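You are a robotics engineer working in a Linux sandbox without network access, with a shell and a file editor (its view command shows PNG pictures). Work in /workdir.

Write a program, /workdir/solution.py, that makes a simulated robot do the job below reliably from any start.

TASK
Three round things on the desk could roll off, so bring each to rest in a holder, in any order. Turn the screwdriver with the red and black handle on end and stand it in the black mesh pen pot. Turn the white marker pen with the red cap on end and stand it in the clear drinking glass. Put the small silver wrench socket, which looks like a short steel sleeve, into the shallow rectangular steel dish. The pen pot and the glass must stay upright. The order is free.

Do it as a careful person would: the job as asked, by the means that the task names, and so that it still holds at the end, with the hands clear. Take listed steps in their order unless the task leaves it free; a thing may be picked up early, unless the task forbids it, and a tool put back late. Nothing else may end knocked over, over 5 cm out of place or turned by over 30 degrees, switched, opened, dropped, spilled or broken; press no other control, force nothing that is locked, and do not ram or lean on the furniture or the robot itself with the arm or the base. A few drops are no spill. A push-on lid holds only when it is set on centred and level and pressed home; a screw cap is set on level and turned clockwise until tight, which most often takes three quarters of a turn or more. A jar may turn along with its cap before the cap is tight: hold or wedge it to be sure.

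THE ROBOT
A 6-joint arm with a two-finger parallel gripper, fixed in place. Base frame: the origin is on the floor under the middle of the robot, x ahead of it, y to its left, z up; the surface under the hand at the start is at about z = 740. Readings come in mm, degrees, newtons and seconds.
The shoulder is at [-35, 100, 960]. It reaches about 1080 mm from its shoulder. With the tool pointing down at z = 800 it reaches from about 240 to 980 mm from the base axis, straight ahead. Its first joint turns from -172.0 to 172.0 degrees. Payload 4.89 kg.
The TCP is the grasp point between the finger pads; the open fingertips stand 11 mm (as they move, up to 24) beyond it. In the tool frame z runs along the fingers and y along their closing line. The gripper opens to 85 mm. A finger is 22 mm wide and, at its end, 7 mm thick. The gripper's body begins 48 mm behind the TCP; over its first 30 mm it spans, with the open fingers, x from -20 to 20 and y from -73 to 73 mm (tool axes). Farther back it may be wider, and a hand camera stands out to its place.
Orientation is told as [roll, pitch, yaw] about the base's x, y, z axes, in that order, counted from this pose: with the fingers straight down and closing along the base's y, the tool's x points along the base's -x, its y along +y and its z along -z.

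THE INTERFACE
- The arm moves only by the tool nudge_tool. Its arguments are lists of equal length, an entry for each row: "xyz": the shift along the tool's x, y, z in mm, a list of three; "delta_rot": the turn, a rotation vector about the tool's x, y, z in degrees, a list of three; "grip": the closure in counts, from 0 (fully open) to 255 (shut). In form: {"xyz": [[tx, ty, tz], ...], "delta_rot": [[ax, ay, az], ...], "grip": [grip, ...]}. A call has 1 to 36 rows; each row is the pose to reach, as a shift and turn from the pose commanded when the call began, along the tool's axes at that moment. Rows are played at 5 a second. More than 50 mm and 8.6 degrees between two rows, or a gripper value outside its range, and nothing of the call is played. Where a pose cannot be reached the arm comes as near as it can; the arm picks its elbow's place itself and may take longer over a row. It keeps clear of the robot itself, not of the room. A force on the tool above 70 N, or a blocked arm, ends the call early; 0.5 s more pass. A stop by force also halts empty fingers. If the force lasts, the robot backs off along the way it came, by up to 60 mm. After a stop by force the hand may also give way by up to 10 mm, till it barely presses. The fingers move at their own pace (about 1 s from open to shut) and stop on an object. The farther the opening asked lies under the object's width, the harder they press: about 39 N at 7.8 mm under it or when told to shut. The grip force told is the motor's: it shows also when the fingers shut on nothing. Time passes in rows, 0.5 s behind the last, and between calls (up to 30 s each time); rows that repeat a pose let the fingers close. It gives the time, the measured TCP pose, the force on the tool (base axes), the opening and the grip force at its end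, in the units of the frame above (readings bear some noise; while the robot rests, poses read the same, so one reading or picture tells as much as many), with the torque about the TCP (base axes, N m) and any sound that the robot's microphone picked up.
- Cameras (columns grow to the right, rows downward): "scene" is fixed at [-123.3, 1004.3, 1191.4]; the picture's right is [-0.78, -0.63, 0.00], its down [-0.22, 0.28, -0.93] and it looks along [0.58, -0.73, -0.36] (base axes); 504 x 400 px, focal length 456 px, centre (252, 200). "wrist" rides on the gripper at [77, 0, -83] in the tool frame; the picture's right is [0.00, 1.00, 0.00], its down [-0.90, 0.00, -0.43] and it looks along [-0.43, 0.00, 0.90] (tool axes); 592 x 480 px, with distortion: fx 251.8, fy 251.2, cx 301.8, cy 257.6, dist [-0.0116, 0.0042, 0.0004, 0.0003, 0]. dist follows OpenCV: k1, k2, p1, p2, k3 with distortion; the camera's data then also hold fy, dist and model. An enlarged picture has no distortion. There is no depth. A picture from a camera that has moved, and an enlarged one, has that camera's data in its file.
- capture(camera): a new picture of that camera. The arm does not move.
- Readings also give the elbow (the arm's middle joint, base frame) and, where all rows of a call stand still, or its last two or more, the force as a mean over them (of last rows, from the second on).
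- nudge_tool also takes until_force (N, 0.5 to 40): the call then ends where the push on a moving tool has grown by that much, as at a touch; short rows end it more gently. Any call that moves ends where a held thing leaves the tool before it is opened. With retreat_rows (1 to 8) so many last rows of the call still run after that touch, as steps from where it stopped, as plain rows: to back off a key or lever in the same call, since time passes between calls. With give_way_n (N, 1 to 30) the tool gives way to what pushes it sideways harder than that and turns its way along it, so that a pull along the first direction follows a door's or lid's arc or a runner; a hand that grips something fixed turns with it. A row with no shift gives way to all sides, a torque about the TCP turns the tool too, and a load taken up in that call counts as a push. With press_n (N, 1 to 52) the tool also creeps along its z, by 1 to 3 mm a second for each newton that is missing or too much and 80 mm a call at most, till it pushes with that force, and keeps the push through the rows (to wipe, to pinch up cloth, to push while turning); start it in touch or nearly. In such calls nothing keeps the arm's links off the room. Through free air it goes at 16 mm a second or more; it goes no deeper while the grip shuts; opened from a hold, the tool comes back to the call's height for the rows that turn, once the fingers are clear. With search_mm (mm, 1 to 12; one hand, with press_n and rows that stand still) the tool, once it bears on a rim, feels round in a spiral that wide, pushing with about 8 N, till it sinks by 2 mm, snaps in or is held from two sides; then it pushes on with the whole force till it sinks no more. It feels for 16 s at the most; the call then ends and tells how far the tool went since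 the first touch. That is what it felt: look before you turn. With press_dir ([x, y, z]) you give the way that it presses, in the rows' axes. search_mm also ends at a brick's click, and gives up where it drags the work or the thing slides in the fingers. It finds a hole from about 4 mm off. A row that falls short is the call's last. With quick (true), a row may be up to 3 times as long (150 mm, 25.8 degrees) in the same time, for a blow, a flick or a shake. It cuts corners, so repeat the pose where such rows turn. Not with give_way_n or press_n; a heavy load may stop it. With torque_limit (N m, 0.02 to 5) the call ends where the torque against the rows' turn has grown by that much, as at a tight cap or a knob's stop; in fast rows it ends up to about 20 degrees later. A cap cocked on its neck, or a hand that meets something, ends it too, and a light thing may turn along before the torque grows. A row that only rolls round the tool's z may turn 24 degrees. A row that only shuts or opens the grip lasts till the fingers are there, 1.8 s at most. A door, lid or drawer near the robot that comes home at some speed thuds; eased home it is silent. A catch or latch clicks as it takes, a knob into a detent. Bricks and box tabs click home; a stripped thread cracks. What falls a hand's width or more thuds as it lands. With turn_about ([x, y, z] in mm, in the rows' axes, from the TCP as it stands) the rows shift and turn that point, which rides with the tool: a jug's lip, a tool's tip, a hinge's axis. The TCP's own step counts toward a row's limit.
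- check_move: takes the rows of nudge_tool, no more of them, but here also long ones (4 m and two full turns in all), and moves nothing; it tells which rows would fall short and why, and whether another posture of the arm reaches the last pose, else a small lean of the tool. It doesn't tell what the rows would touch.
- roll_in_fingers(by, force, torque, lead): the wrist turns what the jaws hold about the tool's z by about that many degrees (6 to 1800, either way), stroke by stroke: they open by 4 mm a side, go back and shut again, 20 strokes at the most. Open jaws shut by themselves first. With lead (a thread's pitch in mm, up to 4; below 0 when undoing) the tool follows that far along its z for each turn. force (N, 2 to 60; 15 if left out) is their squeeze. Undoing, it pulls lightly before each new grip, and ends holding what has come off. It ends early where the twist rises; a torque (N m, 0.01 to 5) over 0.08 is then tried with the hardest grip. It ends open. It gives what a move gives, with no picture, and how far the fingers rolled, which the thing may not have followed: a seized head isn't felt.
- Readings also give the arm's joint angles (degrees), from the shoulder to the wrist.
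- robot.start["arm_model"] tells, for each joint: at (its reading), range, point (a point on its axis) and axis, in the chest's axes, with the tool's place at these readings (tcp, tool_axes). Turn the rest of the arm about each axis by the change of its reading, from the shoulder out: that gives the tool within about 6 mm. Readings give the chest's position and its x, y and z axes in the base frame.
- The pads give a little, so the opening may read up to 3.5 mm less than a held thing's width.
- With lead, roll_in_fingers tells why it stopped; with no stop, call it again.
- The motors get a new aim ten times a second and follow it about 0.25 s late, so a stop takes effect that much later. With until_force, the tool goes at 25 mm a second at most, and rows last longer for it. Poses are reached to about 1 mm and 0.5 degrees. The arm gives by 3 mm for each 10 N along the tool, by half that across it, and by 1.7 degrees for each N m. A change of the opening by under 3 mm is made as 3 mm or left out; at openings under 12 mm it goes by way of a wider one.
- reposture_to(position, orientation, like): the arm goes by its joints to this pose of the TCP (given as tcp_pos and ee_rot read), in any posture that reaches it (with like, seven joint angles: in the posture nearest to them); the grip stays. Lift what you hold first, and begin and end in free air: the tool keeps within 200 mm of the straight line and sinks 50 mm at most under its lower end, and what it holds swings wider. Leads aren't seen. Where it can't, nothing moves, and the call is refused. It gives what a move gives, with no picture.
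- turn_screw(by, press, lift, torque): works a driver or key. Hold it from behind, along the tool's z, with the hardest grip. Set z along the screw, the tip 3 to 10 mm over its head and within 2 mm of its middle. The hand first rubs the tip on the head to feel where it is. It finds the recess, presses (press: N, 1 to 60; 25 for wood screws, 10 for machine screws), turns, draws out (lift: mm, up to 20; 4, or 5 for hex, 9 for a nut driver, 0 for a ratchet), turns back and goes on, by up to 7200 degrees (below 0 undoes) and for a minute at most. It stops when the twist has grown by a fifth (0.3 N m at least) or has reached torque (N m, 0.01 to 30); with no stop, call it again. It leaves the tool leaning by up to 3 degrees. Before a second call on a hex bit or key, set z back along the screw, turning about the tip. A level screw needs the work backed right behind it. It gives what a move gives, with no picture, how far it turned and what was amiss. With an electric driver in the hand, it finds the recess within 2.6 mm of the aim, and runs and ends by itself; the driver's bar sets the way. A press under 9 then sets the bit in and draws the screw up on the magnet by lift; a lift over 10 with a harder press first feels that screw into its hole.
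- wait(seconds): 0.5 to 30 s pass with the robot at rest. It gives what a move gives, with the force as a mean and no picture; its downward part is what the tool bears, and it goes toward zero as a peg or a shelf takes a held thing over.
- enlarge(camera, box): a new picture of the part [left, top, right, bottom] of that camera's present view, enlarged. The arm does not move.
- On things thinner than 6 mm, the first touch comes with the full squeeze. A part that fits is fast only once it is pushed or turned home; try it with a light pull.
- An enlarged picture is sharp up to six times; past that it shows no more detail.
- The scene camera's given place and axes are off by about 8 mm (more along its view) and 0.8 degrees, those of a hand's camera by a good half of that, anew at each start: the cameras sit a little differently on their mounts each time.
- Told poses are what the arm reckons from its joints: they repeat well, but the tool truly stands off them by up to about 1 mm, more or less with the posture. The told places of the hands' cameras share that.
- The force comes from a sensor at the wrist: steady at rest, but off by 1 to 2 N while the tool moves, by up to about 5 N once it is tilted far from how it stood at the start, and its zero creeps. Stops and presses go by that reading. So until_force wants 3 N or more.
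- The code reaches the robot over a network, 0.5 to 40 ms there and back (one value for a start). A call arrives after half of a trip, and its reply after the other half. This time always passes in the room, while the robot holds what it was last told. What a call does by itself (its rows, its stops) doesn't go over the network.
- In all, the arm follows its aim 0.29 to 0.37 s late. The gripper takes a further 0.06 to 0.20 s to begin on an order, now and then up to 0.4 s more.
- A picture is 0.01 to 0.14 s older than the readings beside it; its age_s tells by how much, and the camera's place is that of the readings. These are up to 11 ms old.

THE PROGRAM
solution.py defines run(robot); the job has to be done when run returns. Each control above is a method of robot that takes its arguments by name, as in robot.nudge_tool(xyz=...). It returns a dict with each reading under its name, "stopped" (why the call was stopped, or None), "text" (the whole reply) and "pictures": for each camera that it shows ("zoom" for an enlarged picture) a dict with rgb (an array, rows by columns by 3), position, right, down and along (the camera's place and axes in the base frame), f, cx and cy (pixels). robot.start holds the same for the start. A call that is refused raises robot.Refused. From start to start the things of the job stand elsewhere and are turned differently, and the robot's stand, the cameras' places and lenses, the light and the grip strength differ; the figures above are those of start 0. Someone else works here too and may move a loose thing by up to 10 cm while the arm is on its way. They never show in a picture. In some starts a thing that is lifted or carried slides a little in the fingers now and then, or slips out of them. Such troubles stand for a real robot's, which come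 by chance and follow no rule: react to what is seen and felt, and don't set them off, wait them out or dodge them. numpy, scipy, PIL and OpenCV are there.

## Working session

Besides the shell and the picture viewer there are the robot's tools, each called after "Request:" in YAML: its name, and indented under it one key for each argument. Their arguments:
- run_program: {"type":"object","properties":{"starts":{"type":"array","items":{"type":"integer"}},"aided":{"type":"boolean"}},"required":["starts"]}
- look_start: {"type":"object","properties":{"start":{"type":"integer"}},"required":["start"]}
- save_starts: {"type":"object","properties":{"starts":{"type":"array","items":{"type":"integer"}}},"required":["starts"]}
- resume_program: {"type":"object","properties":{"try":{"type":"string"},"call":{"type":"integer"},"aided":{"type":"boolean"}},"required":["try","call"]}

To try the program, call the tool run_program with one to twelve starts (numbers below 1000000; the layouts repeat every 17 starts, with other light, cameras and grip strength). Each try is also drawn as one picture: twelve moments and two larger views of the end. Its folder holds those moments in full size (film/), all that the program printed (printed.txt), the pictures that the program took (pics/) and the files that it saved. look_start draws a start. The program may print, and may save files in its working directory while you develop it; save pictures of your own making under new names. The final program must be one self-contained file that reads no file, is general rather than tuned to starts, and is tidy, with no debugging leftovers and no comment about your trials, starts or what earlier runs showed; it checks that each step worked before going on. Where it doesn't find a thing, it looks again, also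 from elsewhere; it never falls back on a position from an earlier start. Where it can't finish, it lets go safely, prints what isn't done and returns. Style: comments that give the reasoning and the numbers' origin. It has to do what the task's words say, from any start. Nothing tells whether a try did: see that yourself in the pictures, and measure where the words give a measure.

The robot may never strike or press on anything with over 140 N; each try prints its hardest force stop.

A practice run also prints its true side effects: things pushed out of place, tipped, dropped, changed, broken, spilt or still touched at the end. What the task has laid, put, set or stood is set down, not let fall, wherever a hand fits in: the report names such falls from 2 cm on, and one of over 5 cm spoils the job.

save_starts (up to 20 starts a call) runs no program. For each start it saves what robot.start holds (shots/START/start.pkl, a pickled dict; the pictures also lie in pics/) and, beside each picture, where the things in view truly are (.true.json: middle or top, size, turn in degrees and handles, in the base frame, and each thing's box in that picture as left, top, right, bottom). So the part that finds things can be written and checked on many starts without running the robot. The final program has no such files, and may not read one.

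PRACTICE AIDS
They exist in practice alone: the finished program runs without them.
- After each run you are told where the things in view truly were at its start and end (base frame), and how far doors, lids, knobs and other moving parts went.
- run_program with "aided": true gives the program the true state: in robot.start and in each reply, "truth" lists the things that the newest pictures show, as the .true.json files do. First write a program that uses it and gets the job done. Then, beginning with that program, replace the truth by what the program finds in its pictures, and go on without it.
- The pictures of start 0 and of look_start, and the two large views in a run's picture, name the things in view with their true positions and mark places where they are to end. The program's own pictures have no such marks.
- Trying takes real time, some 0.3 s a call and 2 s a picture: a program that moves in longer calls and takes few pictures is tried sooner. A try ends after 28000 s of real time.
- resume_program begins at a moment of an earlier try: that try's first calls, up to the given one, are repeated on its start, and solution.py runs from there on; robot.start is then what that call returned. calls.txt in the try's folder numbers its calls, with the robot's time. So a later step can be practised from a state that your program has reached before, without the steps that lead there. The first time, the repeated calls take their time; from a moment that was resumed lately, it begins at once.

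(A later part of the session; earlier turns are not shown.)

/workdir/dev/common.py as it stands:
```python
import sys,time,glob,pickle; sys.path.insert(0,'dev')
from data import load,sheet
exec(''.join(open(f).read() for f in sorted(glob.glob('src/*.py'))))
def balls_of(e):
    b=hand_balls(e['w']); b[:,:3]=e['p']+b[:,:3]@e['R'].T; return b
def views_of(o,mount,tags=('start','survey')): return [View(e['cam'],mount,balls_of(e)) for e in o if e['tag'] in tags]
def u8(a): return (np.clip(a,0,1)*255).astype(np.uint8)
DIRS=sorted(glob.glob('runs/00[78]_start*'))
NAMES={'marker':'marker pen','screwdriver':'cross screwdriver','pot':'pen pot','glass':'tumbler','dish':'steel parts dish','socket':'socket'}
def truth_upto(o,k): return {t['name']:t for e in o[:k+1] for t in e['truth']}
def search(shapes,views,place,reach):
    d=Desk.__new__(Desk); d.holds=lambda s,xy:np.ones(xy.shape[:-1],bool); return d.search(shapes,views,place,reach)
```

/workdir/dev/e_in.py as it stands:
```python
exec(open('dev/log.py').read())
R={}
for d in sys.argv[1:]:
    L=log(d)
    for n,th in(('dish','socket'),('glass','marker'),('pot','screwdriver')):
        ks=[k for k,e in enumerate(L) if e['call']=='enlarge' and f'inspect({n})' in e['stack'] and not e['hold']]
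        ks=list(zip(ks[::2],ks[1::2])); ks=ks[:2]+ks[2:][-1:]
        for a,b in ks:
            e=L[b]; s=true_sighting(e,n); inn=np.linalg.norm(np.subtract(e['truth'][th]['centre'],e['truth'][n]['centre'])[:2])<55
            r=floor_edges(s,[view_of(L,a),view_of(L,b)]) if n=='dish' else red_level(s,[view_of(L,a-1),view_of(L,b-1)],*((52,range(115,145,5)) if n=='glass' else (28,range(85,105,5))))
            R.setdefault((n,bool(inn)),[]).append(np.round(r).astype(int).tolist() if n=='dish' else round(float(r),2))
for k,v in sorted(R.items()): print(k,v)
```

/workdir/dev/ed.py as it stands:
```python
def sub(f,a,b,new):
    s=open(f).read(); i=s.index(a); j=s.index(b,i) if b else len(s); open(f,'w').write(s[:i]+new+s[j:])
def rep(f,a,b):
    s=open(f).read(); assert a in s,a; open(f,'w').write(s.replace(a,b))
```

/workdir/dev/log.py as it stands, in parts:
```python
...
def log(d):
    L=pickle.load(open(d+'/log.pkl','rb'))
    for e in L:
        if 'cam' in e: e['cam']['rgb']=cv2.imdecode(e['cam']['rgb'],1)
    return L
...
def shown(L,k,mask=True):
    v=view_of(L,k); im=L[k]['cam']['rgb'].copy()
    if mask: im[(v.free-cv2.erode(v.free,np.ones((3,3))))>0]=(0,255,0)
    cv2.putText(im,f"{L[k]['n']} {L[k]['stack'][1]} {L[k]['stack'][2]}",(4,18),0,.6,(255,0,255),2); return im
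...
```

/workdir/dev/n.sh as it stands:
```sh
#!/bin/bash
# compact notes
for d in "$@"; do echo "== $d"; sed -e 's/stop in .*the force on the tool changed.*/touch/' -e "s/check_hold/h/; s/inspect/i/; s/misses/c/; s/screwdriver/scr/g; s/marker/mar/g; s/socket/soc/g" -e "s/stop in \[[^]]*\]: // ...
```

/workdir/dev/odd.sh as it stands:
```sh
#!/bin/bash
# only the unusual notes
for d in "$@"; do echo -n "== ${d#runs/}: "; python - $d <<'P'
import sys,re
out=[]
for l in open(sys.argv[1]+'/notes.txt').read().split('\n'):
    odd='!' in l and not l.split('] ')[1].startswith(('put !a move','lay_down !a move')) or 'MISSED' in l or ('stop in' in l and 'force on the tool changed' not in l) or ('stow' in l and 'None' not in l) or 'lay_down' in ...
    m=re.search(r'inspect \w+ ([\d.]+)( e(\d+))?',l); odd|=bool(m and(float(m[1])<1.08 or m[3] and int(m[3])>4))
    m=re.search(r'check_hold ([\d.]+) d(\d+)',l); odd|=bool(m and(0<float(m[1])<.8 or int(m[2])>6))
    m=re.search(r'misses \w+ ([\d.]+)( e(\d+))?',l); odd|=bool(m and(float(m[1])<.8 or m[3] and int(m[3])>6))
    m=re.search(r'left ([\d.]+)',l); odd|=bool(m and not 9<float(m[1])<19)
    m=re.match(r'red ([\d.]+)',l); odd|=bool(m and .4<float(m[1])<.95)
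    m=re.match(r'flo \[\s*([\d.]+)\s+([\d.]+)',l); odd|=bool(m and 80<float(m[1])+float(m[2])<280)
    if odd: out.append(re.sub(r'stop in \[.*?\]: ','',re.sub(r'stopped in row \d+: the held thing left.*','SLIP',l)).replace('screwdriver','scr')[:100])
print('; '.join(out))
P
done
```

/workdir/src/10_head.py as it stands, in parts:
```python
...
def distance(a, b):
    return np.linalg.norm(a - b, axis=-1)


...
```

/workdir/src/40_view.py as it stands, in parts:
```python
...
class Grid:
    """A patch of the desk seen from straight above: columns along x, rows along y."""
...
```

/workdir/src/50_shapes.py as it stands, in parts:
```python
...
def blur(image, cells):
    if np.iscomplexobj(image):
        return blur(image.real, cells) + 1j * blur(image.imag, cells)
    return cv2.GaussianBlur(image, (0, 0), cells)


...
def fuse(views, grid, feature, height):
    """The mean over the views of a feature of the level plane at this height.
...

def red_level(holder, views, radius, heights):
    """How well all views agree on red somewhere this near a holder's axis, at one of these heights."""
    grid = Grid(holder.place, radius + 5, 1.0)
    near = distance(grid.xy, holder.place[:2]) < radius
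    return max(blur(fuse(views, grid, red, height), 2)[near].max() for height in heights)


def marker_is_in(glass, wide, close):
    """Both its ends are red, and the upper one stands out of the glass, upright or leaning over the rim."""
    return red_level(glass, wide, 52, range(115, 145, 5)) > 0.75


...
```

Request:
run_program:
  starts: [40,42,43,44,45,46,48,49,50,47]
  aided: true

```text
start 40: the program ran to its end; ended at 310 s after 178 calls; force stops 0; side effects: none; picture: runs/016_start40/film.png
truly, at the start (base frame, mm): cross screwdriver middle [753.0, 258.0, 755.0], turned -75.0 degrees; pen pot middle [482.0, 291.0, 789.0], turned -46.0 degrees; marker pen middle [203.0, 667.0, 749.0], turned -32.0 degrees; tumbler middle [426.0, 540.0, 786.0], turned 20.0 degrees; socket middle [693.0, 35.0, 754.0], turned -55.0 degrees; steel parts dish middle [635.0, 141.0, 750.0], turned 109.0 degrees
truly, at the end (base frame, mm): cross screwdriver middle [486.0, 286.0, 845.0], turned -49.0 degrees; pen pot middle [482.0, 291.0, 789.0], turned -46.0 degrees; marker pen middle [444.0, 549.0, 816.0], turned -169.0 degrees; tumbler middle [426.0, 540.0, 786.0], turned 20.0 degrees; socket middle [633.0, 142.0, 757.0], turned -151.0 degrees; steel parts dish middle [635.0, 141.0, 750.0], turned 109.0 degrees; kitchen scale tare button middle [526.0, 576.0, 759.0], slid to -0.0 (shut 0.0, open 2.0); transmitter power switch middle [698.0, 493.0, 790.0], slid to 0.0 (shut 0.0, open 10.0); throttle stick middle [687.0, 541.0, 806.0], turned to -26.0 degrees (shut -26.0, open 26.0); radio transmitter middle [731.0, 519.0, 768.0], turned -45.0 degrees; elevator stick middle [763.0, 484.0, 810.0], turned to 0.0 degrees (shut 0.0, open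 26.0); rudder gimbal middle [697.0, 551.0, 777.0], turned to 0.0 degrees (shut 0.0, open 26.0); aileron gimbal middle [763.0, 484.0, 777.0], turned to 0.0 degrees (shut 0.0, open 26.0)
truly, parts that move: elevator stick turns from 0 (shut) to 26 (open) degrees: 0 at the start, 0 to 0 on the way, 0 at the end; aileron gimbal turns from 0 (shut) to 26 (open) degrees: 0 at the start, 0 to 0 on the way, 0 at the end; throttle stick turns from -26 (shut) to 26 (open) degrees: -26 at the start, -26 to -26 on the way, -26 at the end; rudder gimbal turns from 0 (shut) to 26 (open) degrees: 0 at the start, 0 to 0 on the way, 0 at the end; transmitter power switch slides from 0 (shut) to 10 (open) mm: 0 at the start, 0 to 0 on the way, 0 at the end; checker step key slides from 0 (shut) to 2 (open) mm: -0 at the start, -0 to -0 on the way, -0 at the end; motor hold switch turns from -18 (shut) to 18 (open) degrees: 18 at the start, 18 to 18 on the way, 18 at the end; steel box latch turns from 0 (shut) to 110 (open) degrees: -0 at the start, -0 to -0 on the way, -0 at the end

start 42: the program ran to its end; ended at 350 s after 200 calls; force stops 0; side effects: none; picture: runs/016_start42/film.png
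truly, at the start (base frame, mm): cross screwdriver middle [656.0, 279.0, 755.0], turned 162.0 degrees; pen pot middle [599.0, 461.0, 789.0], turned -40.0 degrees; marker pen middle [232.0, 789.0, 749.0], turned 88.0 degrees; tumbler middle [350.0, 611.0, 786.0], turned 130.0 degrees; socket middle [440.0, 473.0, 754.0], turned -163.0 degrees; steel parts dish middle [846.0, 110.0, 750.0], turned 157.0 degrees
truly, at the end (base frame, mm): cross screwdriver middle [588.0, 460.0, 845.0], turned 179.0 degrees; pen pot middle [599.0, 461.0, 789.0], turned -40.0 degrees; marker pen middle [361.0, 619.0, 811.0], turned -157.0 degrees; tumbler middle [351.0, 611.0, 786.0], turned 130.0 degrees; socket middle [849.0, 111.0, 757.0], turned 76.0 degrees; steel parts dish middle [846.0, 110.0, 750.0], turned 157.0 degrees; transmitter power switch middle [698.0, 564.0, 790.0], slid to 0.0 (shut 0.0, open 10.0); elevator stick middle [763.0, 555.0, 810.0], turned to 0.0 degrees (shut 0.0, open 26.0); throttle stick middle [686.0, 612.0, 806.0], turned to -26.0 degrees (shut -26.0, open 26.0); radio transmitter middle [731.0, 590.0, 768.0], turned -45.0 degrees; aileron gimbal middle [763.0, 555.0, 777.0], turned to 0.0 degrees (shut 0.0, open 26.0); rudder gimbal middle [696.0, 622.0, 777.0], turned to 0.0 degrees (shut 0.0, open 26.0); motor hold switch middle [809.0, 575.0, 804.0], turned to 18.0 degrees (shut -18.0, open 18.0); kitchen scale tare button middle [526.0, 647.0, 759.0], slid to -0.0 (shut 0.0, open 2.0); cell checker middle [841.0, 403.0, 749.0], turned -45.0 degrees; checker step key middle [848.0, 371.0, 759.0], slid to -0.0 (shut 0.0, open 2.0)
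truly, parts that move: elevator stick turns from 0 (shut) to 26 (open) degrees: 0 at the start, 0 to 0 on the way, 0 at the end; aileron gimbal turns from 0 (shut) to 26 (open) degrees: 0 at the start, 0 to 0 on the way, 0 at the end; throttle stick turns from -26 (shut) to 26 (open) degrees: -26 at the start, -26 to -26 on the way, -26 at the end; rudder gimbal turns from 0 (shut) to 26 (open) degrees: 0 at the start, 0 to 0 on the way, 0 at the end; checker step key slides from 0 (shut) to 2 (open) mm: -0 at the start, -0 to -0 on the way, -0 at the end; kitchen scale tare button slides from 0 (shut) to 2 (open) mm: -0 at the start, -0 to -0 on the way, -0 at the end; transmitter power switch slides from 0 (shut) to 10 (open) mm: 0 at the start, 0 to 0 on the way, 0 at the end; motor hold switch turns from -18 (shut) to 18 (open) degrees: 18 at the start, 18 to 18 on the way, 18 at the end

start 43: the program ran to its end; ended at 530 s after 301 calls; force stops 0; side effects: none; picture: runs/016_start43/film.png
truly, at the start (base frame, mm): cross screwdriver middle [817.0, 200.0, 755.0], turned -48.0 degrees; pen pot middle [556.0, 238.0, 789.0], turned 46.0 degrees; marker pen middle [263.0, 658.0, 749.0], turned -30.0 degrees; tumbler middle [582.0, 354.0, 786.0], turned -141.0 degrees; socket middle [460.0, 285.0, 754.0], turned 146.0 degrees; steel parts dish middle [808.0, 66.0, 750.0], turned 110.0 degrees; transmitter power switch middle [698.0, 493.0, 790.0], slid to 0.0 (shut 0.0, open 10.0); elevator stick middle [763.0, 484.0, 810.0], turned to 0.0 degrees (shut 0.0, open 26.0); throttle stick middle [687.0, 541.0, 806.0], turned to -26.0 degrees (shut -26.0, open 26.0); aileron gimbal middle [763.0, 484.0, 777.0], turned to 0.0 degrees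 (shut 0.0, open 26.0); radio transmitter middle [731.0, 519.0, 768.0], turned -45.0 degrees; cell checker middle [841.0, 332.0, 749.0], turned -45.0 degrees
truly, at the end (base frame, mm): cross screwdriver middle [557.0, 235.0, 845.0], turned -55.0 degrees; pen pot middle [555.0, 238.0, 789.0], turned 44.0 degrees; marker pen middle [585.0, 342.0, 811.0], turned 94.0 degrees; tumbler middle [582.0, 354.0, 786.0], turned -141.0 degrees; socket middle [818.0, 96.0, 751.0], turned -27.0 degrees; steel parts dish middle [808.0, 67.0, 750.0], turned 110.0 degrees; elevator stick middle [763.0, 484.0, 810.0], turned to 0.0 degrees (shut 0.0, open 26.0); throttle stick middle [687.0, 541.0, 806.0], turned to -26.0 degrees (shut -26.0, open 26.0); radio transmitter middle [731.0, 519.0, 768.0], turned -45.0 degrees; aileron gimbal middle [763.0, 484.0, 777.0], turned to 0.0 degrees (shut 0.0, open 26.0); kitchen scale tare button middle [526.0, 576.0, 759.0], slid to -0.0 (shut 0.0, open 2.0); checker step key middle [849.0, 300.0, 759.0], slid to -0.0 (shut 0.0, open 2.0); rudder gimbal middle [697.0, 551.0, 777.0], turned to 0.0 degrees (shut 0.0, open 26.0); cell checker middle [841.0, 332.0, 749.0], turned -45.0 degrees; motor hold switch middle [809.0, 504.0, 804.0], turned to 18.0 degrees (shut -18.0, open 18.0)
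truly, parts that move: transmitter power switch slides from 0 (shut) to 10 (open) mm: 0 at the start, 0 to 0 on the way, 0 at the end; elevator stick turns from 0 (shut) to 26 (open) degrees: 0 at the start, 0 to 0 on the way, 0 at the end; throttle stick turns from -26 (shut) to 26 (open) degrees: -26 at the start, -26 to -26 on the way, -26 at the end; aileron gimbal turns from 0 (shut) to 26 (open) degrees: 0 at the start, 0 to 0 on the way, 0 at the end; rudder gimbal turns from 0 (shut) to 26 (open) degrees: 0 at the start, 0 to 0 on the way, 0 at the end; kitchen scale tare button slides from 0 (shut) to 2 (open) mm: -0 at the start, -0 to -0 on the way, -0 at the end; checker step key slides from 0 (shut) to 2 (open) mm: -0 at the start, -0 to -0 on the way, -0 at the end; motor hold switch turns from -18 (shut) to 18 (open) degrees: 18 at the start, 18 to 18 on the way, 18 at the end

start 44: the program ran to its end; ended at 295 s after 176 calls; force stops 0; side effects: none; picture: runs/016_start44/film.png
truly, at the start (base frame, mm): cross screwdriver middle [742.0, 233.0, 755.0], turned 33.0 degrees; pen pot middle [612.0, 447.0, 789.0], turned -156.0 degrees; marker pen middle [236.0, 583.0, 749.0], turned 91.0 degrees; tumbler middle [408.0, 511.0, 786.0], turned -127.0 degrees; socket middle [662.0, 266.0, 754.0], turned -24.0 degrees; steel parts dish middle [776.0, 89.0, 750.0], turned -64.0 degrees
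truly, at the end (base frame, mm): cross screwdriver middle [603.0, 446.0, 845.0], turned -165.0 degrees; pen pot middle [612.0, 447.0, 789.0], turned -156.0 degrees; marker pen middle [407.0, 499.0, 812.0], turned -74.0 degrees; tumbler middle [408.0, 511.0, 786.0], turned -127.0 degrees; socket middle [775.0, 90.0, 757.0], turned -124.0 degrees; steel parts dish middle [776.0, 89.0, 750.0], turned -64.0 degrees; transmitter power switch middle [698.0, 564.0, 790.0], slid to 0.0 (shut 0.0, open 10.0); elevator stick middle [763.0, 555.0, 810.0], turned to 0.0 degrees (shut 0.0, open 26.0); throttle stick middle [686.0, 612.0, 806.0], turned to -26.0 degrees (shut -26.0, open 26.0); radio transmitter middle [731.0, 590.0, 768.0], turned -45.0 degrees; aileron gimbal middle [763.0, 555.0, 777.0], turned to 0.0 degrees (shut 0.0, open 26.0); rudder gimbal middle [696.0, 622.0, 777.0], turned to 0.0 degrees (shut 0.0, open 26.0); motor hold switch middle [809.0, 575.0, 804.0], turned to 18.0 degrees (shut -18.0, open 18.0); checker step key middle [848.0, 371.0, 759.0], slid to -0.0 (shut 0.0, open 2.0); cell checker middle [841.0, 403.0, 749.0], turned -45.0 degrees; kitchen scale tare button middle [526.0, 647.0, 759.0], slid to -0.0 (shut 0.0, open 2.0)
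truly, parts that move: checker step key slides from 0 (shut) to 2 (open) mm: -0 at the start, -0 to -0 on the way, -0 at the end; aileron gimbal turns from 0 (shut) to 26 (open) degrees: 0 at the start, 0 to 0 on the way, 0 at the end; rudder gimbal turns from 0 (shut) to 26 (open) degrees: 0 at the start, 0 to 0 on the way, 0 at the end; kitchen scale tare button slides from 0 (shut) to 2 (open) mm: -0 at the start, -0 to -0 on the way, -0 at the end; steel box latch turns from 0 (shut) to 110 (open) degrees: -0 at the start, -0 to -0 on the way, -0 at the end; transmitter power switch slides from 0 (shut) to 10 (open) mm: 0 at the start, 0 to 0 on the way, 0 at the end; throttle stick turns from -26 (shut) to 26 (open) degrees: -26 at the start, -26 to -26 on the way, -26 at the end; elevator stick turns from 0 (shut) to 26 (open) degrees: 0 at the start, 0 to 0 on the way, 0 at the end

start 45: the program ran to its end; ended at 302 s after 173 calls; force stops 0; side effects: none; picture: runs/016_start45/film.png
truly, at the start (base frame, mm): cross screwdriver middle [841.0, 267.0, 755.0], turned -61.0 degrees; pen pot middle [687.0, 235.0, 789.0], turned -160.0 degrees; marker pen middle [237.0, 655.0, 749.0], turned -15.0 degrees; tumbler middle [421.0, 563.0, 786.0], turned 65.0 degrees; socket middle [720.0, 123.0, 754.0], turned -13.0 degrees; steel parts dish middle [858.0, -27.0, 750.0], turned 42.0 degrees
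truly, at the end (base frame, mm): cross screwdriver middle [677.0, 238.0, 845.0], turned 161.0 degrees; pen pot middle [687.0, 235.0, 789.0], turned -160.0 degrees; marker pen middle [441.0, 567.0, 817.0], turned -167.0 degrees; tumbler middle [421.0, 563.0, 786.0], turned 65.0 degrees; socket middle [857.0, -26.0, 757.0], turned -134.0 degrees; steel parts dish middle [858.0, -27.0, 750.0], turned 42.0 degrees; checker step key middle [919.0, 300.0, 759.0], slid to -0.0 (shut 0.0, open 2.0); cell checker middle [912.0, 332.0, 749.0], turned -45.0 degrees; elevator stick middle [834.0, 484.0, 810.0], turned to 0.0 degrees (shut 0.0, open 26.0); aileron gimbal middle [834.0, 484.0, 777.0], turned to 0.0 degrees (shut 0.0, open 26.0); radio transmitter middle [802.0, 519.0, 768.0], turned -45.0 degrees; rudder gimbal middle [767.0, 551.0, 777.0], turned to 0.0 degrees (shut 0.0, open 26.0)
truly, parts that move: elevator stick turns from 0 (shut) to 26 (open) degrees: 0 at the start, 0 to 0 on the way, 0 at the end; aileron gimbal turns from 0 (shut) to 26 (open) degrees: 0 at the start, 0 to 0 on the way, 0 at the end; rudder gimbal turns from 0 (shut) to 26 (open) degrees: 0 at the start, 0 to 0 on the way, 0 at the end; transmitter power switch slides from 0 (shut) to 10 (open) mm: 0 at the start, 0 to 0 on the way, 0 at the end; checker step key slides from 0 (shut) to 2 (open) mm: -0 at the start, -0 to -0 on the way, -0 at the end; motor hold switch turns from -18 (shut) to 18 (open) degrees: 18 at the start, 18 to 18 on the way, 18 at the end; steel box latch turns from 0 (shut) to 110 (open) degrees: -0 at the start, -0 to -0 on the way, -0 at the end; kitchen scale tare button slides from 0 (shut) to 2 (open) mm: -0 at the start, -0 to -0 on the way, -0 at the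 end

start 46: the program ran to its end; ended at 326 s after 193 calls; force stops 0; side effects: none; picture: runs/016_start46/film.png
truly, at the start (base frame, mm): cross screwdriver middle [892.0, 135.0, 755.0], turned -133.0 degrees; pen pot middle [577.0, 383.0, 789.0], turned 168.0 degrees; marker pen middle [349.0, 469.0, 749.0], turned 140.0 degrees; tumbler middle [359.0, 704.0, 786.0], turned -10.0 degrees; socket middle [809.0, 264.0, 754.0], turned 42.0 degrees; steel parts dish middle [662.0, 206.0, 750.0], turned 146.0 degrees
truly, at the end (base frame, mm): cross screwdriver middle [570.0, 383.0, 845.0], turned 175.0 degrees; pen pot middle [577.0, 383.0, 789.0], turned 168.0 degrees; marker pen middle [375.0, 715.0, 817.0], turned 39.0 degrees; tumbler middle [359.0, 704.0, 786.0], turned -10.0 degrees; socket middle [661.0, 206.0, 757.0], turned 57.0 degrees; steel parts dish middle [662.0, 206.0, 750.0], turned 147.0 degrees; transmitter power switch middle [733.0, 528.0, 790.0], slid to 0.0 (shut 0.0, open 10.0); throttle stick middle [722.0, 576.0, 806.0], turned to -26.0 degrees (shut -26.0, open 26.0); elevator stick middle [798.0, 520.0, 810.0], turned to 0.0 degrees (shut 0.0, open 26.0); radio transmitter middle [766.0, 554.0, 768.0], turned -45.0 degrees; kitchen scale tare button middle [561.0, 611.0, 759.0], slid to -0.0 (shut 0.0, open 2.0); aileron gimbal middle [798.0, 520.0, 777.0], turned to 0.0 degrees (shut 0.0, open 26.0); rudder gimbal middle [732.0, 586.0, 777.0], turned to 0.0 degrees (shut 0.0, open 26.0); motor hold switch middle [844.0, 539.0, 804.0], turned to 18.0 degrees (shut -18.0, open 18.0); checker step key middle [884.0, 335.0, 759.0], slid to -0.0 (shut 0.0, open 2.0); cell checker middle [877.0, 368.0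, 749.0], turned -45.0 degrees
truly, parts that move: checker step key slides from 0 (shut) to 2 (open) mm: -0 at the start, -0 to -0 on the way, -0 at the end; elevator stick turns from 0 (shut) to 26 (open) degrees: 0 at the start, 0 to 0 on the way, 0 at the end; aileron gimbal turns from 0 (shut) to 26 (open) degrees: 0 at the start, 0 to 0 on the way, 0 at the end; throttle stick turns from -26 (shut) to 26 (open) degrees: -26 at the start, -26 to -26 on the way, -26 at the end; motor hold switch turns from -18 (shut) to 18 (open) degrees: 18 at the start, 18 to 18 on the way, 18 at the end; rudder gimbal turns from 0 (shut) to 26 (open) degrees: 0 at the start, 0 to 0 on the way, 0 at the end; kitchen scale tare button slides from 0 (shut) to 2 (open) mm: -0 at the start, -0 to -0 on the way, -0 at the end; steel box latch turns from 0 (shut) to 110 (open) degrees: -0 at the start, -0 to -0 on the way, -0 at the end

start 48: the program ran to its end; ended at 426 s after 230 calls; force stops 0; side effects: none; picture: runs/016_start48/film.png
truly, at the start (base frame, mm): cross screwdriver middle [813.0, 242.0, 755.0], turned -13.0 degrees; pen pot middle [496.0, 328.0, 789.0], turned 113.0 degrees; marker pen middle [315.0, 531.0, 749.0], turned 33.0 degrees; tumbler middle [492.0, 544.0, 786.0], turned 3.0 degrees; socket middle [636.0, 458.0, 754.0], turned -20.0 degrees; steel parts dish middle [869.0, 37.0, 750.0], turned 27.0 degrees
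truly, at the end (base frame, mm): cross screwdriver middle [498.0, 322.0, 845.0], turned -51.0 degrees; pen pot middle [496.0, 328.0, 789.0], turned 113.0 degrees; marker pen middle [504.0, 546.0, 812.0], turned -174.0 degrees; tumbler middle [492.0, 544.0, 786.0], turned 3.0 degrees; socket middle [868.0, 37.0, 757.0], turned -59.0 degrees; steel parts dish middle [869.0, 37.0, 750.0], turned 28.0 degrees; kitchen scale tare button middle [597.0, 576.0, 759.0], slid to -0.0 (shut 0.0, open 2.0); transmitter power switch middle [769.0, 493.0, 790.0], slid to 0.0 (shut 0.0, open 10.0); throttle stick middle [757.0, 541.0, 806.0], turned to -26.0 degrees (shut -26.0, open 26.0); radio transmitter middle [802.0, 519.0, 768.0], turned -45.0 degrees; rudder gimbal middle [767.0, 551.0, 777.0], turned to 0.0 degrees (shut 0.0, open 26.0); elevator stick middle [834.0, 484.0, 810.0], turned to 0.0 degrees (shut 0.0, open 26.0)
truly, parts that move: elevator stick turns from 0 (shut) to 26 (open) degrees: 0 at the start, 0 to 0 on the way, 0 at the end; throttle stick turns from -26 (shut) to 26 (open) degrees: -26 at the start, -26 to -26 on the way, -26 at the end; aileron gimbal turns from 0 (shut) to 26 (open) degrees: 0 at the start, 0 to 0 on the way, 0 at the end; rudder gimbal turns from 0 (shut) to 26 (open) degrees: 0 at the start, 0 to 0 on the way, 0 at the end; transmitter power switch slides from 0 (shut) to 10 (open) mm: 0 at the start, 0 to 0 on the way, 0 at the end; checker step key slides from 0 (shut) to 2 (open) mm: -0 at the start, -0 to -0 on the way, -0 at the end; motor hold switch turns from -18 (shut) to 18 (open) degrees: 18 at the start, 18 to 18 on the way, 18 at the end; steel box latch turns from 0 (shut) to 110 (open) degrees: -0 at the start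, -0 to -0 on the way, -0 at the end

start 49: the program ran to its end; ended at 290 s after 171 calls; force stops 0; side effects: none; picture: runs/016_start49/film.png
truly, at the start (base frame, mm): cross screwdriver middle [729.0, 425.0, 755.0], turned -54.0 degrees; pen pot middle [578.0, 382.0, 789.0], turned 131.0 degrees; marker pen middle [339.0, 559.0, 749.0], turned 117.0 degrees; tumbler middle [367.0, 680.0, 786.0], turned -141.0 degrees; socket middle [720.0, 297.0, 754.0], turned -18.0 degrees; steel parts dish middle [945.0, 143.0, 750.0], turned -43.0 degrees
truly, at the end (base frame, mm): cross screwdriver middle [567.0, 383.0, 845.0], turned 174.0 degrees; pen pot middle [578.0, 382.0, 789.0], turned 131.0 degrees; marker pen middle [376.0, 690.0, 812.0], turned -149.0 degrees; tumbler middle [367.0, 680.0, 786.0], turned -141.0 degrees; socket middle [943.0, 143.0, 757.0], turned 161.0 degrees; steel parts dish middle [945.0, 143.0, 750.0], turned -43.0 degrees; transmitter power switch middle [768.0, 564.0, 790.0], slid to 0.0 (shut 0.0, open 10.0); throttle stick middle [757.0, 612.0, 806.0], turned to -26.0 degrees (shut -26.0, open 26.0); elevator stick middle [833.0, 555.0, 810.0], turned to 0.0 degrees (shut 0.0, open 26.0); radio transmitter middle [801.0, 590.0, 768.0], turned -45.0 degrees; aileron gimbal middle [833.0, 555.0, 777.0], turned to 0.0 degrees (shut 0.0, open 26.0); rudder gimbal middle [767.0, 622.0, 777.0], turned to 0.0 degrees (shut 0.0, open 26.0); checker step key middle [919.0, 371.0, 759.0], slid to -0.0 (shut 0.0, open 2.0); cell checker middle [912.0, 403.0, 749.0], turned -45.0 degrees; motor hold switch middle [880.0, 575.0, 804.0], turned to 18.0 degrees (shut -18.0, open 18.0)
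truly, parts that move: aileron gimbal turns from 0 (shut) to 26 (open) degrees: 0 at the start, 0 to 0 on the way, 0 at the end; rudder gimbal turns from 0 (shut) to 26 (open) degrees: 0 at the start, 0 to 0 on the way, 0 at the end; checker step key slides from 0 (shut) to 2 (open) mm: -0 at the start, -0 to -0 on the way, -0 at the end; kitchen scale tare button slides from 0 (shut) to 2 (open) mm: -0 at the start, -0 to -0 on the way, -0 at the end; transmitter power switch slides from 0 (shut) to 10 (open) mm: 0 at the start, 0 to 0 on the way, 0 at the end; throttle stick turns from -26 (shut) to 26 (open) degrees: -26 at the start, -26 to -26 on the way, -26 at the end; elevator stick turns from 0 (shut) to 26 (open) degrees: 0 at the start, 0 to 0 on the way, 0 at the end; motor hold switch turns from -18 (shut) to 18 (open) degrees: 18 at the start, 18 to 18 on the way, 18 at the end

start 50: the program ran to its end; ended at 272 s after 160 calls; force stops 0; side effects: none; picture: runs/016_start50/film.png
truly, at the start (base frame, mm): cross screwdriver middle [762.0, 395.0, 755.0], turned -41.0 degrees; pen pot middle [631.0, 276.0, 789.0], turned -89.0 degrees; marker pen middle [303.0, 704.0, 749.0], turned -154.0 degrees; tumbler middle [319.0, 576.0, 786.0], turned -133.0 degrees; socket middle [897.0, 221.0, 754.0], turned -43.0 degrees; steel parts dish middle [925.0, 102.0, 750.0], turned -65.0 degrees
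truly, at the end (base frame, mm): cross screwdriver middle [631.0, 280.0, 845.0], turned 81.0 degrees; pen pot middle [631.0, 276.0, 789.0], turned -88.0 degrees; marker pen middle [298.0, 576.0, 817.0], turned -7.0 degrees; tumbler middle [319.0, 576.0, 786.0], turned -133.0 degrees; socket middle [923.0, 101.0, 757.0], turned 47.0 degrees; steel parts dish middle [925.0, 102.0, 750.0], turned -65.0 degrees; transmitter power switch middle [804.0, 528.0, 790.0], slid to 0.0 (shut 0.0, open 10.0); elevator stick middle [869.0, 520.0, 810.0], turned to 0.0 degrees (shut 0.0, open 26.0); checker step key middle [955.0, 335.0, 759.0], slid to -0.0 (shut 0.0, open 2.0); throttle stick middle [793.0, 576.0, 806.0], turned to -26.0 degrees (shut -26.0, open 26.0); radio transmitter middle [837.0, 554.0, 768.0], turned -45.0 degrees; cell checker middle [948.0, 368.0, 749.0], turned -45.0 degrees; aileron gimbal middle [869.0, 520.0, 777.0], turned to 0.0 degrees (shut 0.0, open 26.0)
truly, parts that move: elevator stick turns from 0 (shut) to 26 (open) degrees: 0 at the start, 0 to 0 on the way, 0 at the end; throttle stick turns from -26 (shut) to 26 (open) degrees: -26 at the start, -26 to -26 on the way, -26 at the end; aileron gimbal turns from 0 (shut) to 26 (open) degrees: 0 at the start, 0 to 0 on the way, 0 at the end; rudder gimbal turns from 0 (shut) to 26 (open) degrees: 0 at the start, 0 to 0 on the way, 0 at the end; motor hold switch turns from -18 (shut) to 18 (open) degrees: 18 at the start, 18 to 18 on the way, 18 at the end; transmitter power switch slides from 0 (shut) to 10 (open) mm: 0 at the start, 0 to 0 on the way, 0 at the end; checker step key slides from 0 (shut) to 2 (open) mm: -0 at the start, -0 to -0 on the way, -0 at the end; kitchen scale tare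 button slides from 0 (shut) to 2 (open) mm: -0 at the start, -0 to -0 on the way, -0 at the end

start 47: the program ran to its end; ended at 407 s after 233 calls; force stops 0; side effects: none; picture: runs/016_start47/film.png
truly, at the start (base frame, mm): cross screwdriver middle [712.0, 158.0, 755.0], turned 142.0 degrees; pen pot middle [517.0, 366.0, 789.0], turned 127.0 degrees; marker pen middle [340.0, 735.0, 749.0], turned 168.0 degrees; tumbler middle [446.0, 568.0, 786.0], turned -113.0 degrees; socket middle [722.0, 356.0, 754.0], turned 34.0 degrees; steel parts dish middle [954.0, 179.0, 750.0], turned 28.0 degrees
truly, at the end (base frame, mm): cross screwdriver middle [518.0, 361.0, 845.0], turned -33.0 degrees; pen pot middle [517.0, 366.0, 789.0], turned 127.0 degrees; marker pen middle [465.0, 575.0, 817.0], turned 22.0 degrees; tumbler middle [446.0, 568.0, 786.0], turned -113.0 degrees; socket middle [954.0, 178.0, 757.0], turned -160.0 degrees; steel parts dish middle [954.0, 179.0, 750.0], turned 28.0 degrees; kitchen scale tare button middle [597.0, 646.0, 759.0], slid to -0.0 (shut 0.0, open 2.0); transmitter power switch middle [769.0, 564.0, 790.0], slid to 0.0 (shut 0.0, open 10.0); throttle stick middle [757.0, 612.0, 806.0], turned to -26.0 degrees (shut -26.0, open 26.0); radio transmitter middle [802.0, 589.0, 768.0], turned -45.0 degrees; elevator stick middle [834.0, 555.0, 810.0], turned to 0.0 degrees (shut 0.0, open 26.0); rudder gimbal middle [767.0, 622.0, 777.0], turned to 0.0 degrees (shut 0.0, open 26.0)
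truly, parts that move: elevator stick turns from 0 (shut) to 26 (open) degrees: 0 at the start, 0 to 0 on the way, 0 at the end; throttle stick turns from -26 (shut) to 26 (open) degrees: -26 at the start, -26 to -26 on the way, -26 at the end; aileron gimbal turns from 0 (shut) to 26 (open) degrees: 0 at the start, 0 to 0 on the way, 0 at the end; rudder gimbal turns from 0 (shut) to 26 (open) degrees: 0 at the start, 0 to 0 on the way, 0 at the end; checker step key slides from 0 (shut) to 2 (open) mm: -0 at the start, -0 to -0 on the way, -0 at the end; kitchen scale tare button slides from 0 (shut) to 2 (open) mm: -0 at the start, -0 to -0 on the way, -0 at the end; transmitter power switch slides from 0 (shut) to 10 (open) mm: 0 at the start, 0 to 0 on the way, 0 at the end; motor hold switch turns from -18 (shut) to 18 (open) degrees: 18 at the start, 18 to 18 on the way, 18 at the end
```

```bash
cd /workdir; dev/odd.sh runs/016_start*
```

```text
== 016_start40: [34] take !the socket was not where it had been
== 016_start42: [76] take !the marker was not where it had been; [95] SLIP; [95] take !a move ended early (SLIP
== 016_start43: [34] take !the socket was not where it had been; [62] SLIP; [90] inspect socket 0.38 e384; [140] inspect socket 0.85 e190; [144] misses glass 0.42 e14 MISSED; [144] take !the glass was not where it had been; [166] check_hold !the socket slipped out; [166] put !the socket slipped out; [196] SLIP; [222] check_hold 0.92 d7; red 0.7599999904632568; [263] put !the pot was not where it had been
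== 016_start44: [74] take !the marker was not where it had been; [134] check_hold !the scr slid in the fingers; [134] put !the scr slid in the fingers
== 016_start45: [75] misses marker 0.31 e43 MISSED; [75] take !the marker was not where it had been
== 016_start46: [81] check_hold 0.92 d8; [120] SLIP; [155] misses pot 0.98 e5 MISSED; [155] put !the pot was not where it had been; [159] misses pot 1.02 e5 MISSED
== 016_start47: [52] put left 19.6; [75] take !the marker was not where it had been; [136] SLIP; red 0.5; [158] inspect scr 1.06 e2; [171] lay_down ; [171] put !the scr could not be held so that it goes into the pot
== 016_start48: [34] take !the socket was not where it had been; [142] SLIP; [158] inspect scr 0.81 e11
== 016_start49: [84] check_hold !the marker slid in the fingers; [84] put !the marker slid in the fingers
== 016_start50: 
```

```bash
cd /workdir && dev/n.sh runs/016_start43 | cut -c1-2600; dev/n.sh runs/016_start48 | cut -c700-1500; cat > /tmp/v.py <<'E'
exec(open('dev/log.py').read())
ims=[]
for d,ns in(('43',(62,166,196)),('48',(142,)),('47',(136,))):
    L=log('runs/016_start'+d)
    for n in ns:
        e=L[n-1]; print(d,n,e['task'],np.round(e['reading'].get('tcp_pos',[0])),'->',[(x['n'],np.round(x['truth'][e['task']]['centre']).tolist()) for x in L[n:n+45] if NAMES[e['task']] in x['fresh']][:1])
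def S(d,ns):
    L=log('runs/016_start'+d)
    for n in ns: ims.append(cv2.resize(shown(L,n-1),(494,400)))
S('43',(74,77,78,140,143,226)); S('48',(154,155,158))
sheet_=[np.hstack(ims[i:i+3]) for i in range(0,9,3)]
cv2.imwrite('/tmp/v.png',np.vstack(sheet_)[...,::-1])
E
python - <<'E'
exec(open('dev/log.py').read())
for d,a,b in(('43',62,145),('43',222,240),('48',142,170)):
    L=log('runs/016_start'+d); print(d,[(e['n'],e['call'][0],e['stack'][1 if e['call']=='capture' else 2][:13]) for e in L[a:b] if 'cam' in e and e['stack'][1]!='sweep'])
E
```

```text
== runs/016_start43
26 i dish 1.27 e1;32 i soc 1.26 e1;34 take !the soc was not where it had been;40 i dish 1.16 e2;52 i soc 1.34 e1;55 c soc 1.30 e1;56 c glass 1.56 e2;57 c pot 1.54 e2;61 take w19.2;62 stopped in row 13: the held thing left the tool; the commanded pose is now the measur;62 put !a move ended early (stopped in row 13: the held thing left the tool; the command;72 i dish 1.27 e0;flo [3.75 2.  ];90 i soc 0.38 e384;116 i soc 1.11 e1;122 i soc 1.13 e1;140 i soc 0.85 e190;143 c soc 1.07 e1;144 c glass 0.42 e14 MISSED;144 take !the glass was not where it had been;150 i dish 1.31 e1;flo [2.5 2. ];156 i soc 1.14 e2;159 c soc 1.07 e2;160 c pot 0.91 e5;164 take w17.9;166 h !the soc slipped out;166 put !the soc slipped out;176 i dish 1.26 e1;flo [209.   200.25];176 stow None;182 i glass 1.71 e2;188 i mar 1.24 e2;191 c mar 1.24 e2;195 take w16.6;196 stopped in row 10: the held thing left the tool; the commanded pose is now the measu;196 put !a move ended early (stopped in row 10: the held thing left the tool; the comman;206 i glass 1.66 e2;red 0.0;212 i mar 1.24 e3;215 c mar 1.24 e2;219 take w16.6;222 h 0.92 d7;223 c glass 1.54 e1;225 h 0.92 d2;228 touch;230 put left 13.5;238 i glass 1.58 e1;red 0.7599999904632568;238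 stow None;244 i pot 1.44 e4;250 i scr 1.18 e2;253 c scr 1.18 e2;257 take w6.1;260 h 0.95 d5;261 c pot 1.00 e4;263 h 0.95 d0;263 put !the pot was not where it had been;266 h 0.96 d3;267 c pot 1.08 e4;269 h 0.96 d0;273 touch;275 put left 15.9;283 i pot 1.23 e4;red 1.0;283 stow None;289 i dish 1.13 e1;flo [213.5  208.25];289 stow None;295 i glass 1.54 e1;red 0.9900000095367432;295 stow None;301 i pot 1.30 e2;red 1.0;301 stow None;

ur;142 put !a move ended early (stopped in row 6: the held thing left the tool; the command;152 i pot 1.43 e2;red 0.0;158 i scr 0.81 e11;184 i scr 1.15 e2;187 c scr 1.15 e2;191 take w5.9;193 h 0.91 d1;194 c pot 0.99 e1;196 h 0.91 d0;197 c pot 0.96 e3;200 c pot 0.84 e6;202 touch;204 put left 12.2;212 i pot 1.24 e1;red 1.0;212 stow None;218 i dish 1.26 e1;flo [364.75 183.  ];218 stow None;224 i glass 1.42 e2;red 1.0;224 stow None;230 i pot 1.26 e3;red 1.0;230 stow None;
43 [(68, 'c', 'inspect(dish)'), (69, 'e', 'new'), (71, 'c', 'inspect(dish)'), (72, 'e', 'new'), (74, 'c', 'inspect(socke'), (75, 'e', 'new'), (77, 'c', 'inspect(socke'), (78, 'e', 'new'), (80, 'c', 'inspect(socke'), (81, 'e', 'new'), (83, 'c', 'inspect(socke'), (84, 'e', 'new'), (86, 'c', 'inspect(socke'), (87, 'e', 'new'), (89, 'c', 'inspect(socke'), (90, 'e', 'new'), (112, 'c', 'inspect(socke'), (113, 'e', 'new'), (115, 'c', 'inspect(socke'), (116, 'e', 'new'), (118, 'c', 'inspect(socke'), (119, 'e', 'new'), (121, 'c', 'inspect(socke'), (122, 'e', 'new'), (124, 'c', 'inspect(socke'), (125, 'e', 'new'), (127, 'c', 'inspect(socke'), (128, 'e', 'new'), (130, 'c', 'inspect(socke'), (131, 'e', 'new'), (133, 'c', 'inspect(socke'), (134, 'e', 'new'), (136, 'c', 'inspect(socke'), (137, 'e', 'new'), (139, 'c', 'inspect(socke'), (140, 'e', 'new'), (142, 'c', 'take'), (143, 'e', 'new'), (144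, 'e', 'new')]
43 [(223, 'e', 'new'), (225, 'c', 'put'), (227, 'c', 'put'), (234, 'c', 'inspect(glass'), (235, 'e', 'new'), (237, 'c', 'inspect(glass'), (238, 'e', 'new'), (240, 'c', 'inspect(pot)')]
48 [(148, 'c', 'inspect(pot)'), (149, 'e', 'new'), (151, 'c', 'inspect(pot)'), (152, 'e', 'new'), (154, 'c', 'inspect(screw'), (155, 'e', 'new'), (157, 'c', 'inspect(screw'), (158, 'e', 'new')]
```

```bash
cd /workdir && sed -i "s/^S('43'.*/S('43',(74,77,142,225,234,237)); S('48',(154,157)); S('43',(263,))/" /tmp/v.py && python /tmp/v.py
```

```text
43 62 socket [702. 164. 891.] -> [(63, [552.0, 182.0, 754.0])]
43 166 socket [0] -> [(167, [817.0, 69.0, 790.0])]
43 196 marker [292. 625. 844.] -> [(197, [299.0, 593.0, 749.0])]
48 142 screwdriver [793. 252. 833.] -> [(143, [811.0, 251.0, 755.0])]
47 136 screwdriver [631. 354. 977.] -> [(137, [568.0, 397.0, 755.0])]
```

View /tmp/v.png

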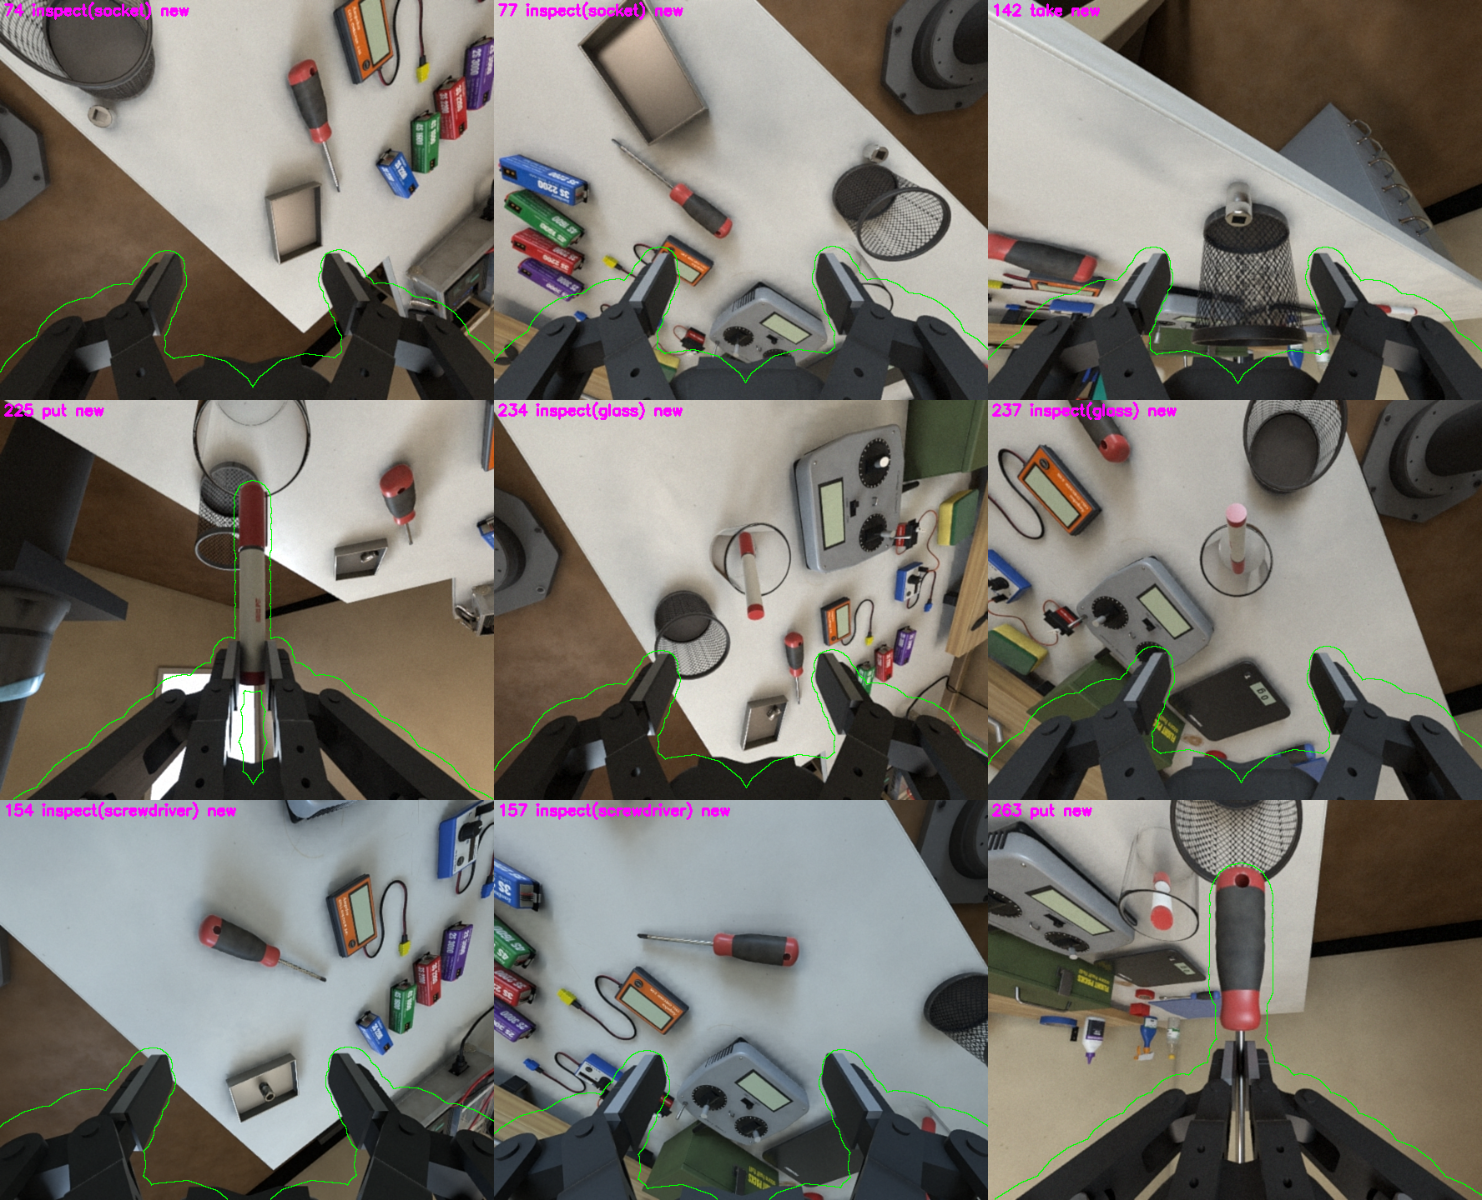

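```bash
cd /workdir && python - <<'E'
exec(open('dev/ed.py').read())
sub('src/50_shapes.py','def red_level(','def marker_is_in','''def red_level(holder, views, radius, heights):
    """The most red that every view shows at one place, this near a holder's axis and at one of these heights."""
    grid = Grid(holder.place, radius + 5, 1.0)
    near = distance(grid.xy, holder.place[:2]) < radius
    return max(np.min([blur(fuse([view], grid, red, height), 2)[near] for view in views], axis=0).max() for height in heights)


''')
rep('src/50_shapes.py','> 0.75','> 0.35')
E
python dev/e_in.py runs/01[46]_start* | grep -v dish; cat dev/t_plan.py
```

```text
('glass', False) [0.0, 0.0, 0.0, 0.0, 0.0, 0.05, 0.0, 0.0, 0.0, 0.0, 0.0, 0.0, 0.0, 0.0, 0.0, 0.0, 0.0, 0.0, 0.0, 0.0, 0.0, 0.0, 0.0, 0.13]
('glass', True) [1.0, 1.0, 1.0, 1.0, 1.0, 1.0, 1.0, 1.0, 1.0, 1.0, 1.0, 1.0, 0.96, 1.0, 1.0, 1.0, 1.0, 1.0, 1.0, 1.0, 1.0, 1.0, 1.0, 1.0]
('pot', False) [0.0, 0.0, 0.0, 0.0, 0.0, 0.0, 0.0, 0.0, 0.0, 0.0, 0.0, 0.0, 0.0, 0.0, 0.0, 0.0, 0.0, 0.0, 0.0, 0.0]
('pot', True) [1.0, 1.0, 1.0, 1.0, 1.0, 1.0, 1.0, 1.0, 1.0, 1.0, 1.0, 1.0, 1.0, 1.0, 1.0, 1.0, 1.0, 1.0, 1.0, 1.0, 1.0, 1.0, 1.0, 1.0, 1.0, 1.0, 1.0, 1.0]
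exec(open('dev/common.py').read())
C=pickle.load(open('dev/cal3.pkl','rb'))
def desk_of(d):
    o=load(d); V=views_of(o,C[d]); T=truth_upto(o,10); desk=Desk(V)
    for n,N in NAMES.items(): desk.things[n]=Sighting(SHAPES[n][0],np.r_[T[N]['centre'][:2],DESK],T[N]['yaw'],1)
    desk.carve(V); return desk
def report(desk):
    line=''
    for task in TASKS:
        try: g,rest=plan_grip(desk,task)
        except Setback: line+=f' | {task.thing[:3]} NONE'; del desk.things[task.thing]
        else:
            P=desk.things[task.thing].frame@g.hand; c,yaw=best_release(desk,task,g.hold); Rl=releases(task,g.hold,desk.things[task.holder])[yaw]
            k,cl=desk.gaps(carried(P,hand_balls(g.hold.width+SPARE)),task.thing); k2,cl2=desk.gaps(carried(Rl[3],hand_balls(g.hold.width+SPARE)),task.thing)
            z=g.hand[:3,2]; pitch=np.degrees(np.arcsin((g.hand[2,0]))); side=np.degrees(np.arcsin(g.hand[2,1]))
            line+=f' | a{pitch:.0f} b{side:.0f} {k.min():.0f}/{cl.min():.0f} s{slack(P):.0f} r {k2.min():.0f}/{cl2.min():.0f} s{slack(Rl).min():.0f}'
            del desk.things[task.thing]
            try: route(desk,P,Rl[0],np.r_[hand_balls(g.hold.width),g.hold.balls])
            except Setback: line+=' NOROUTE'
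        if task.thing=='marker': desk.filled['glass']=[Wall(0,0,55,145)]
    return line
def one(d):
    cv2.setNumThreads(1); return d[-2:]+report(desk_of(d))
if __name__=='__main__':
    from multiprocessing import Pool
    for l in Pool(2).imap(one,DIRS): print(l,flush=True)
```

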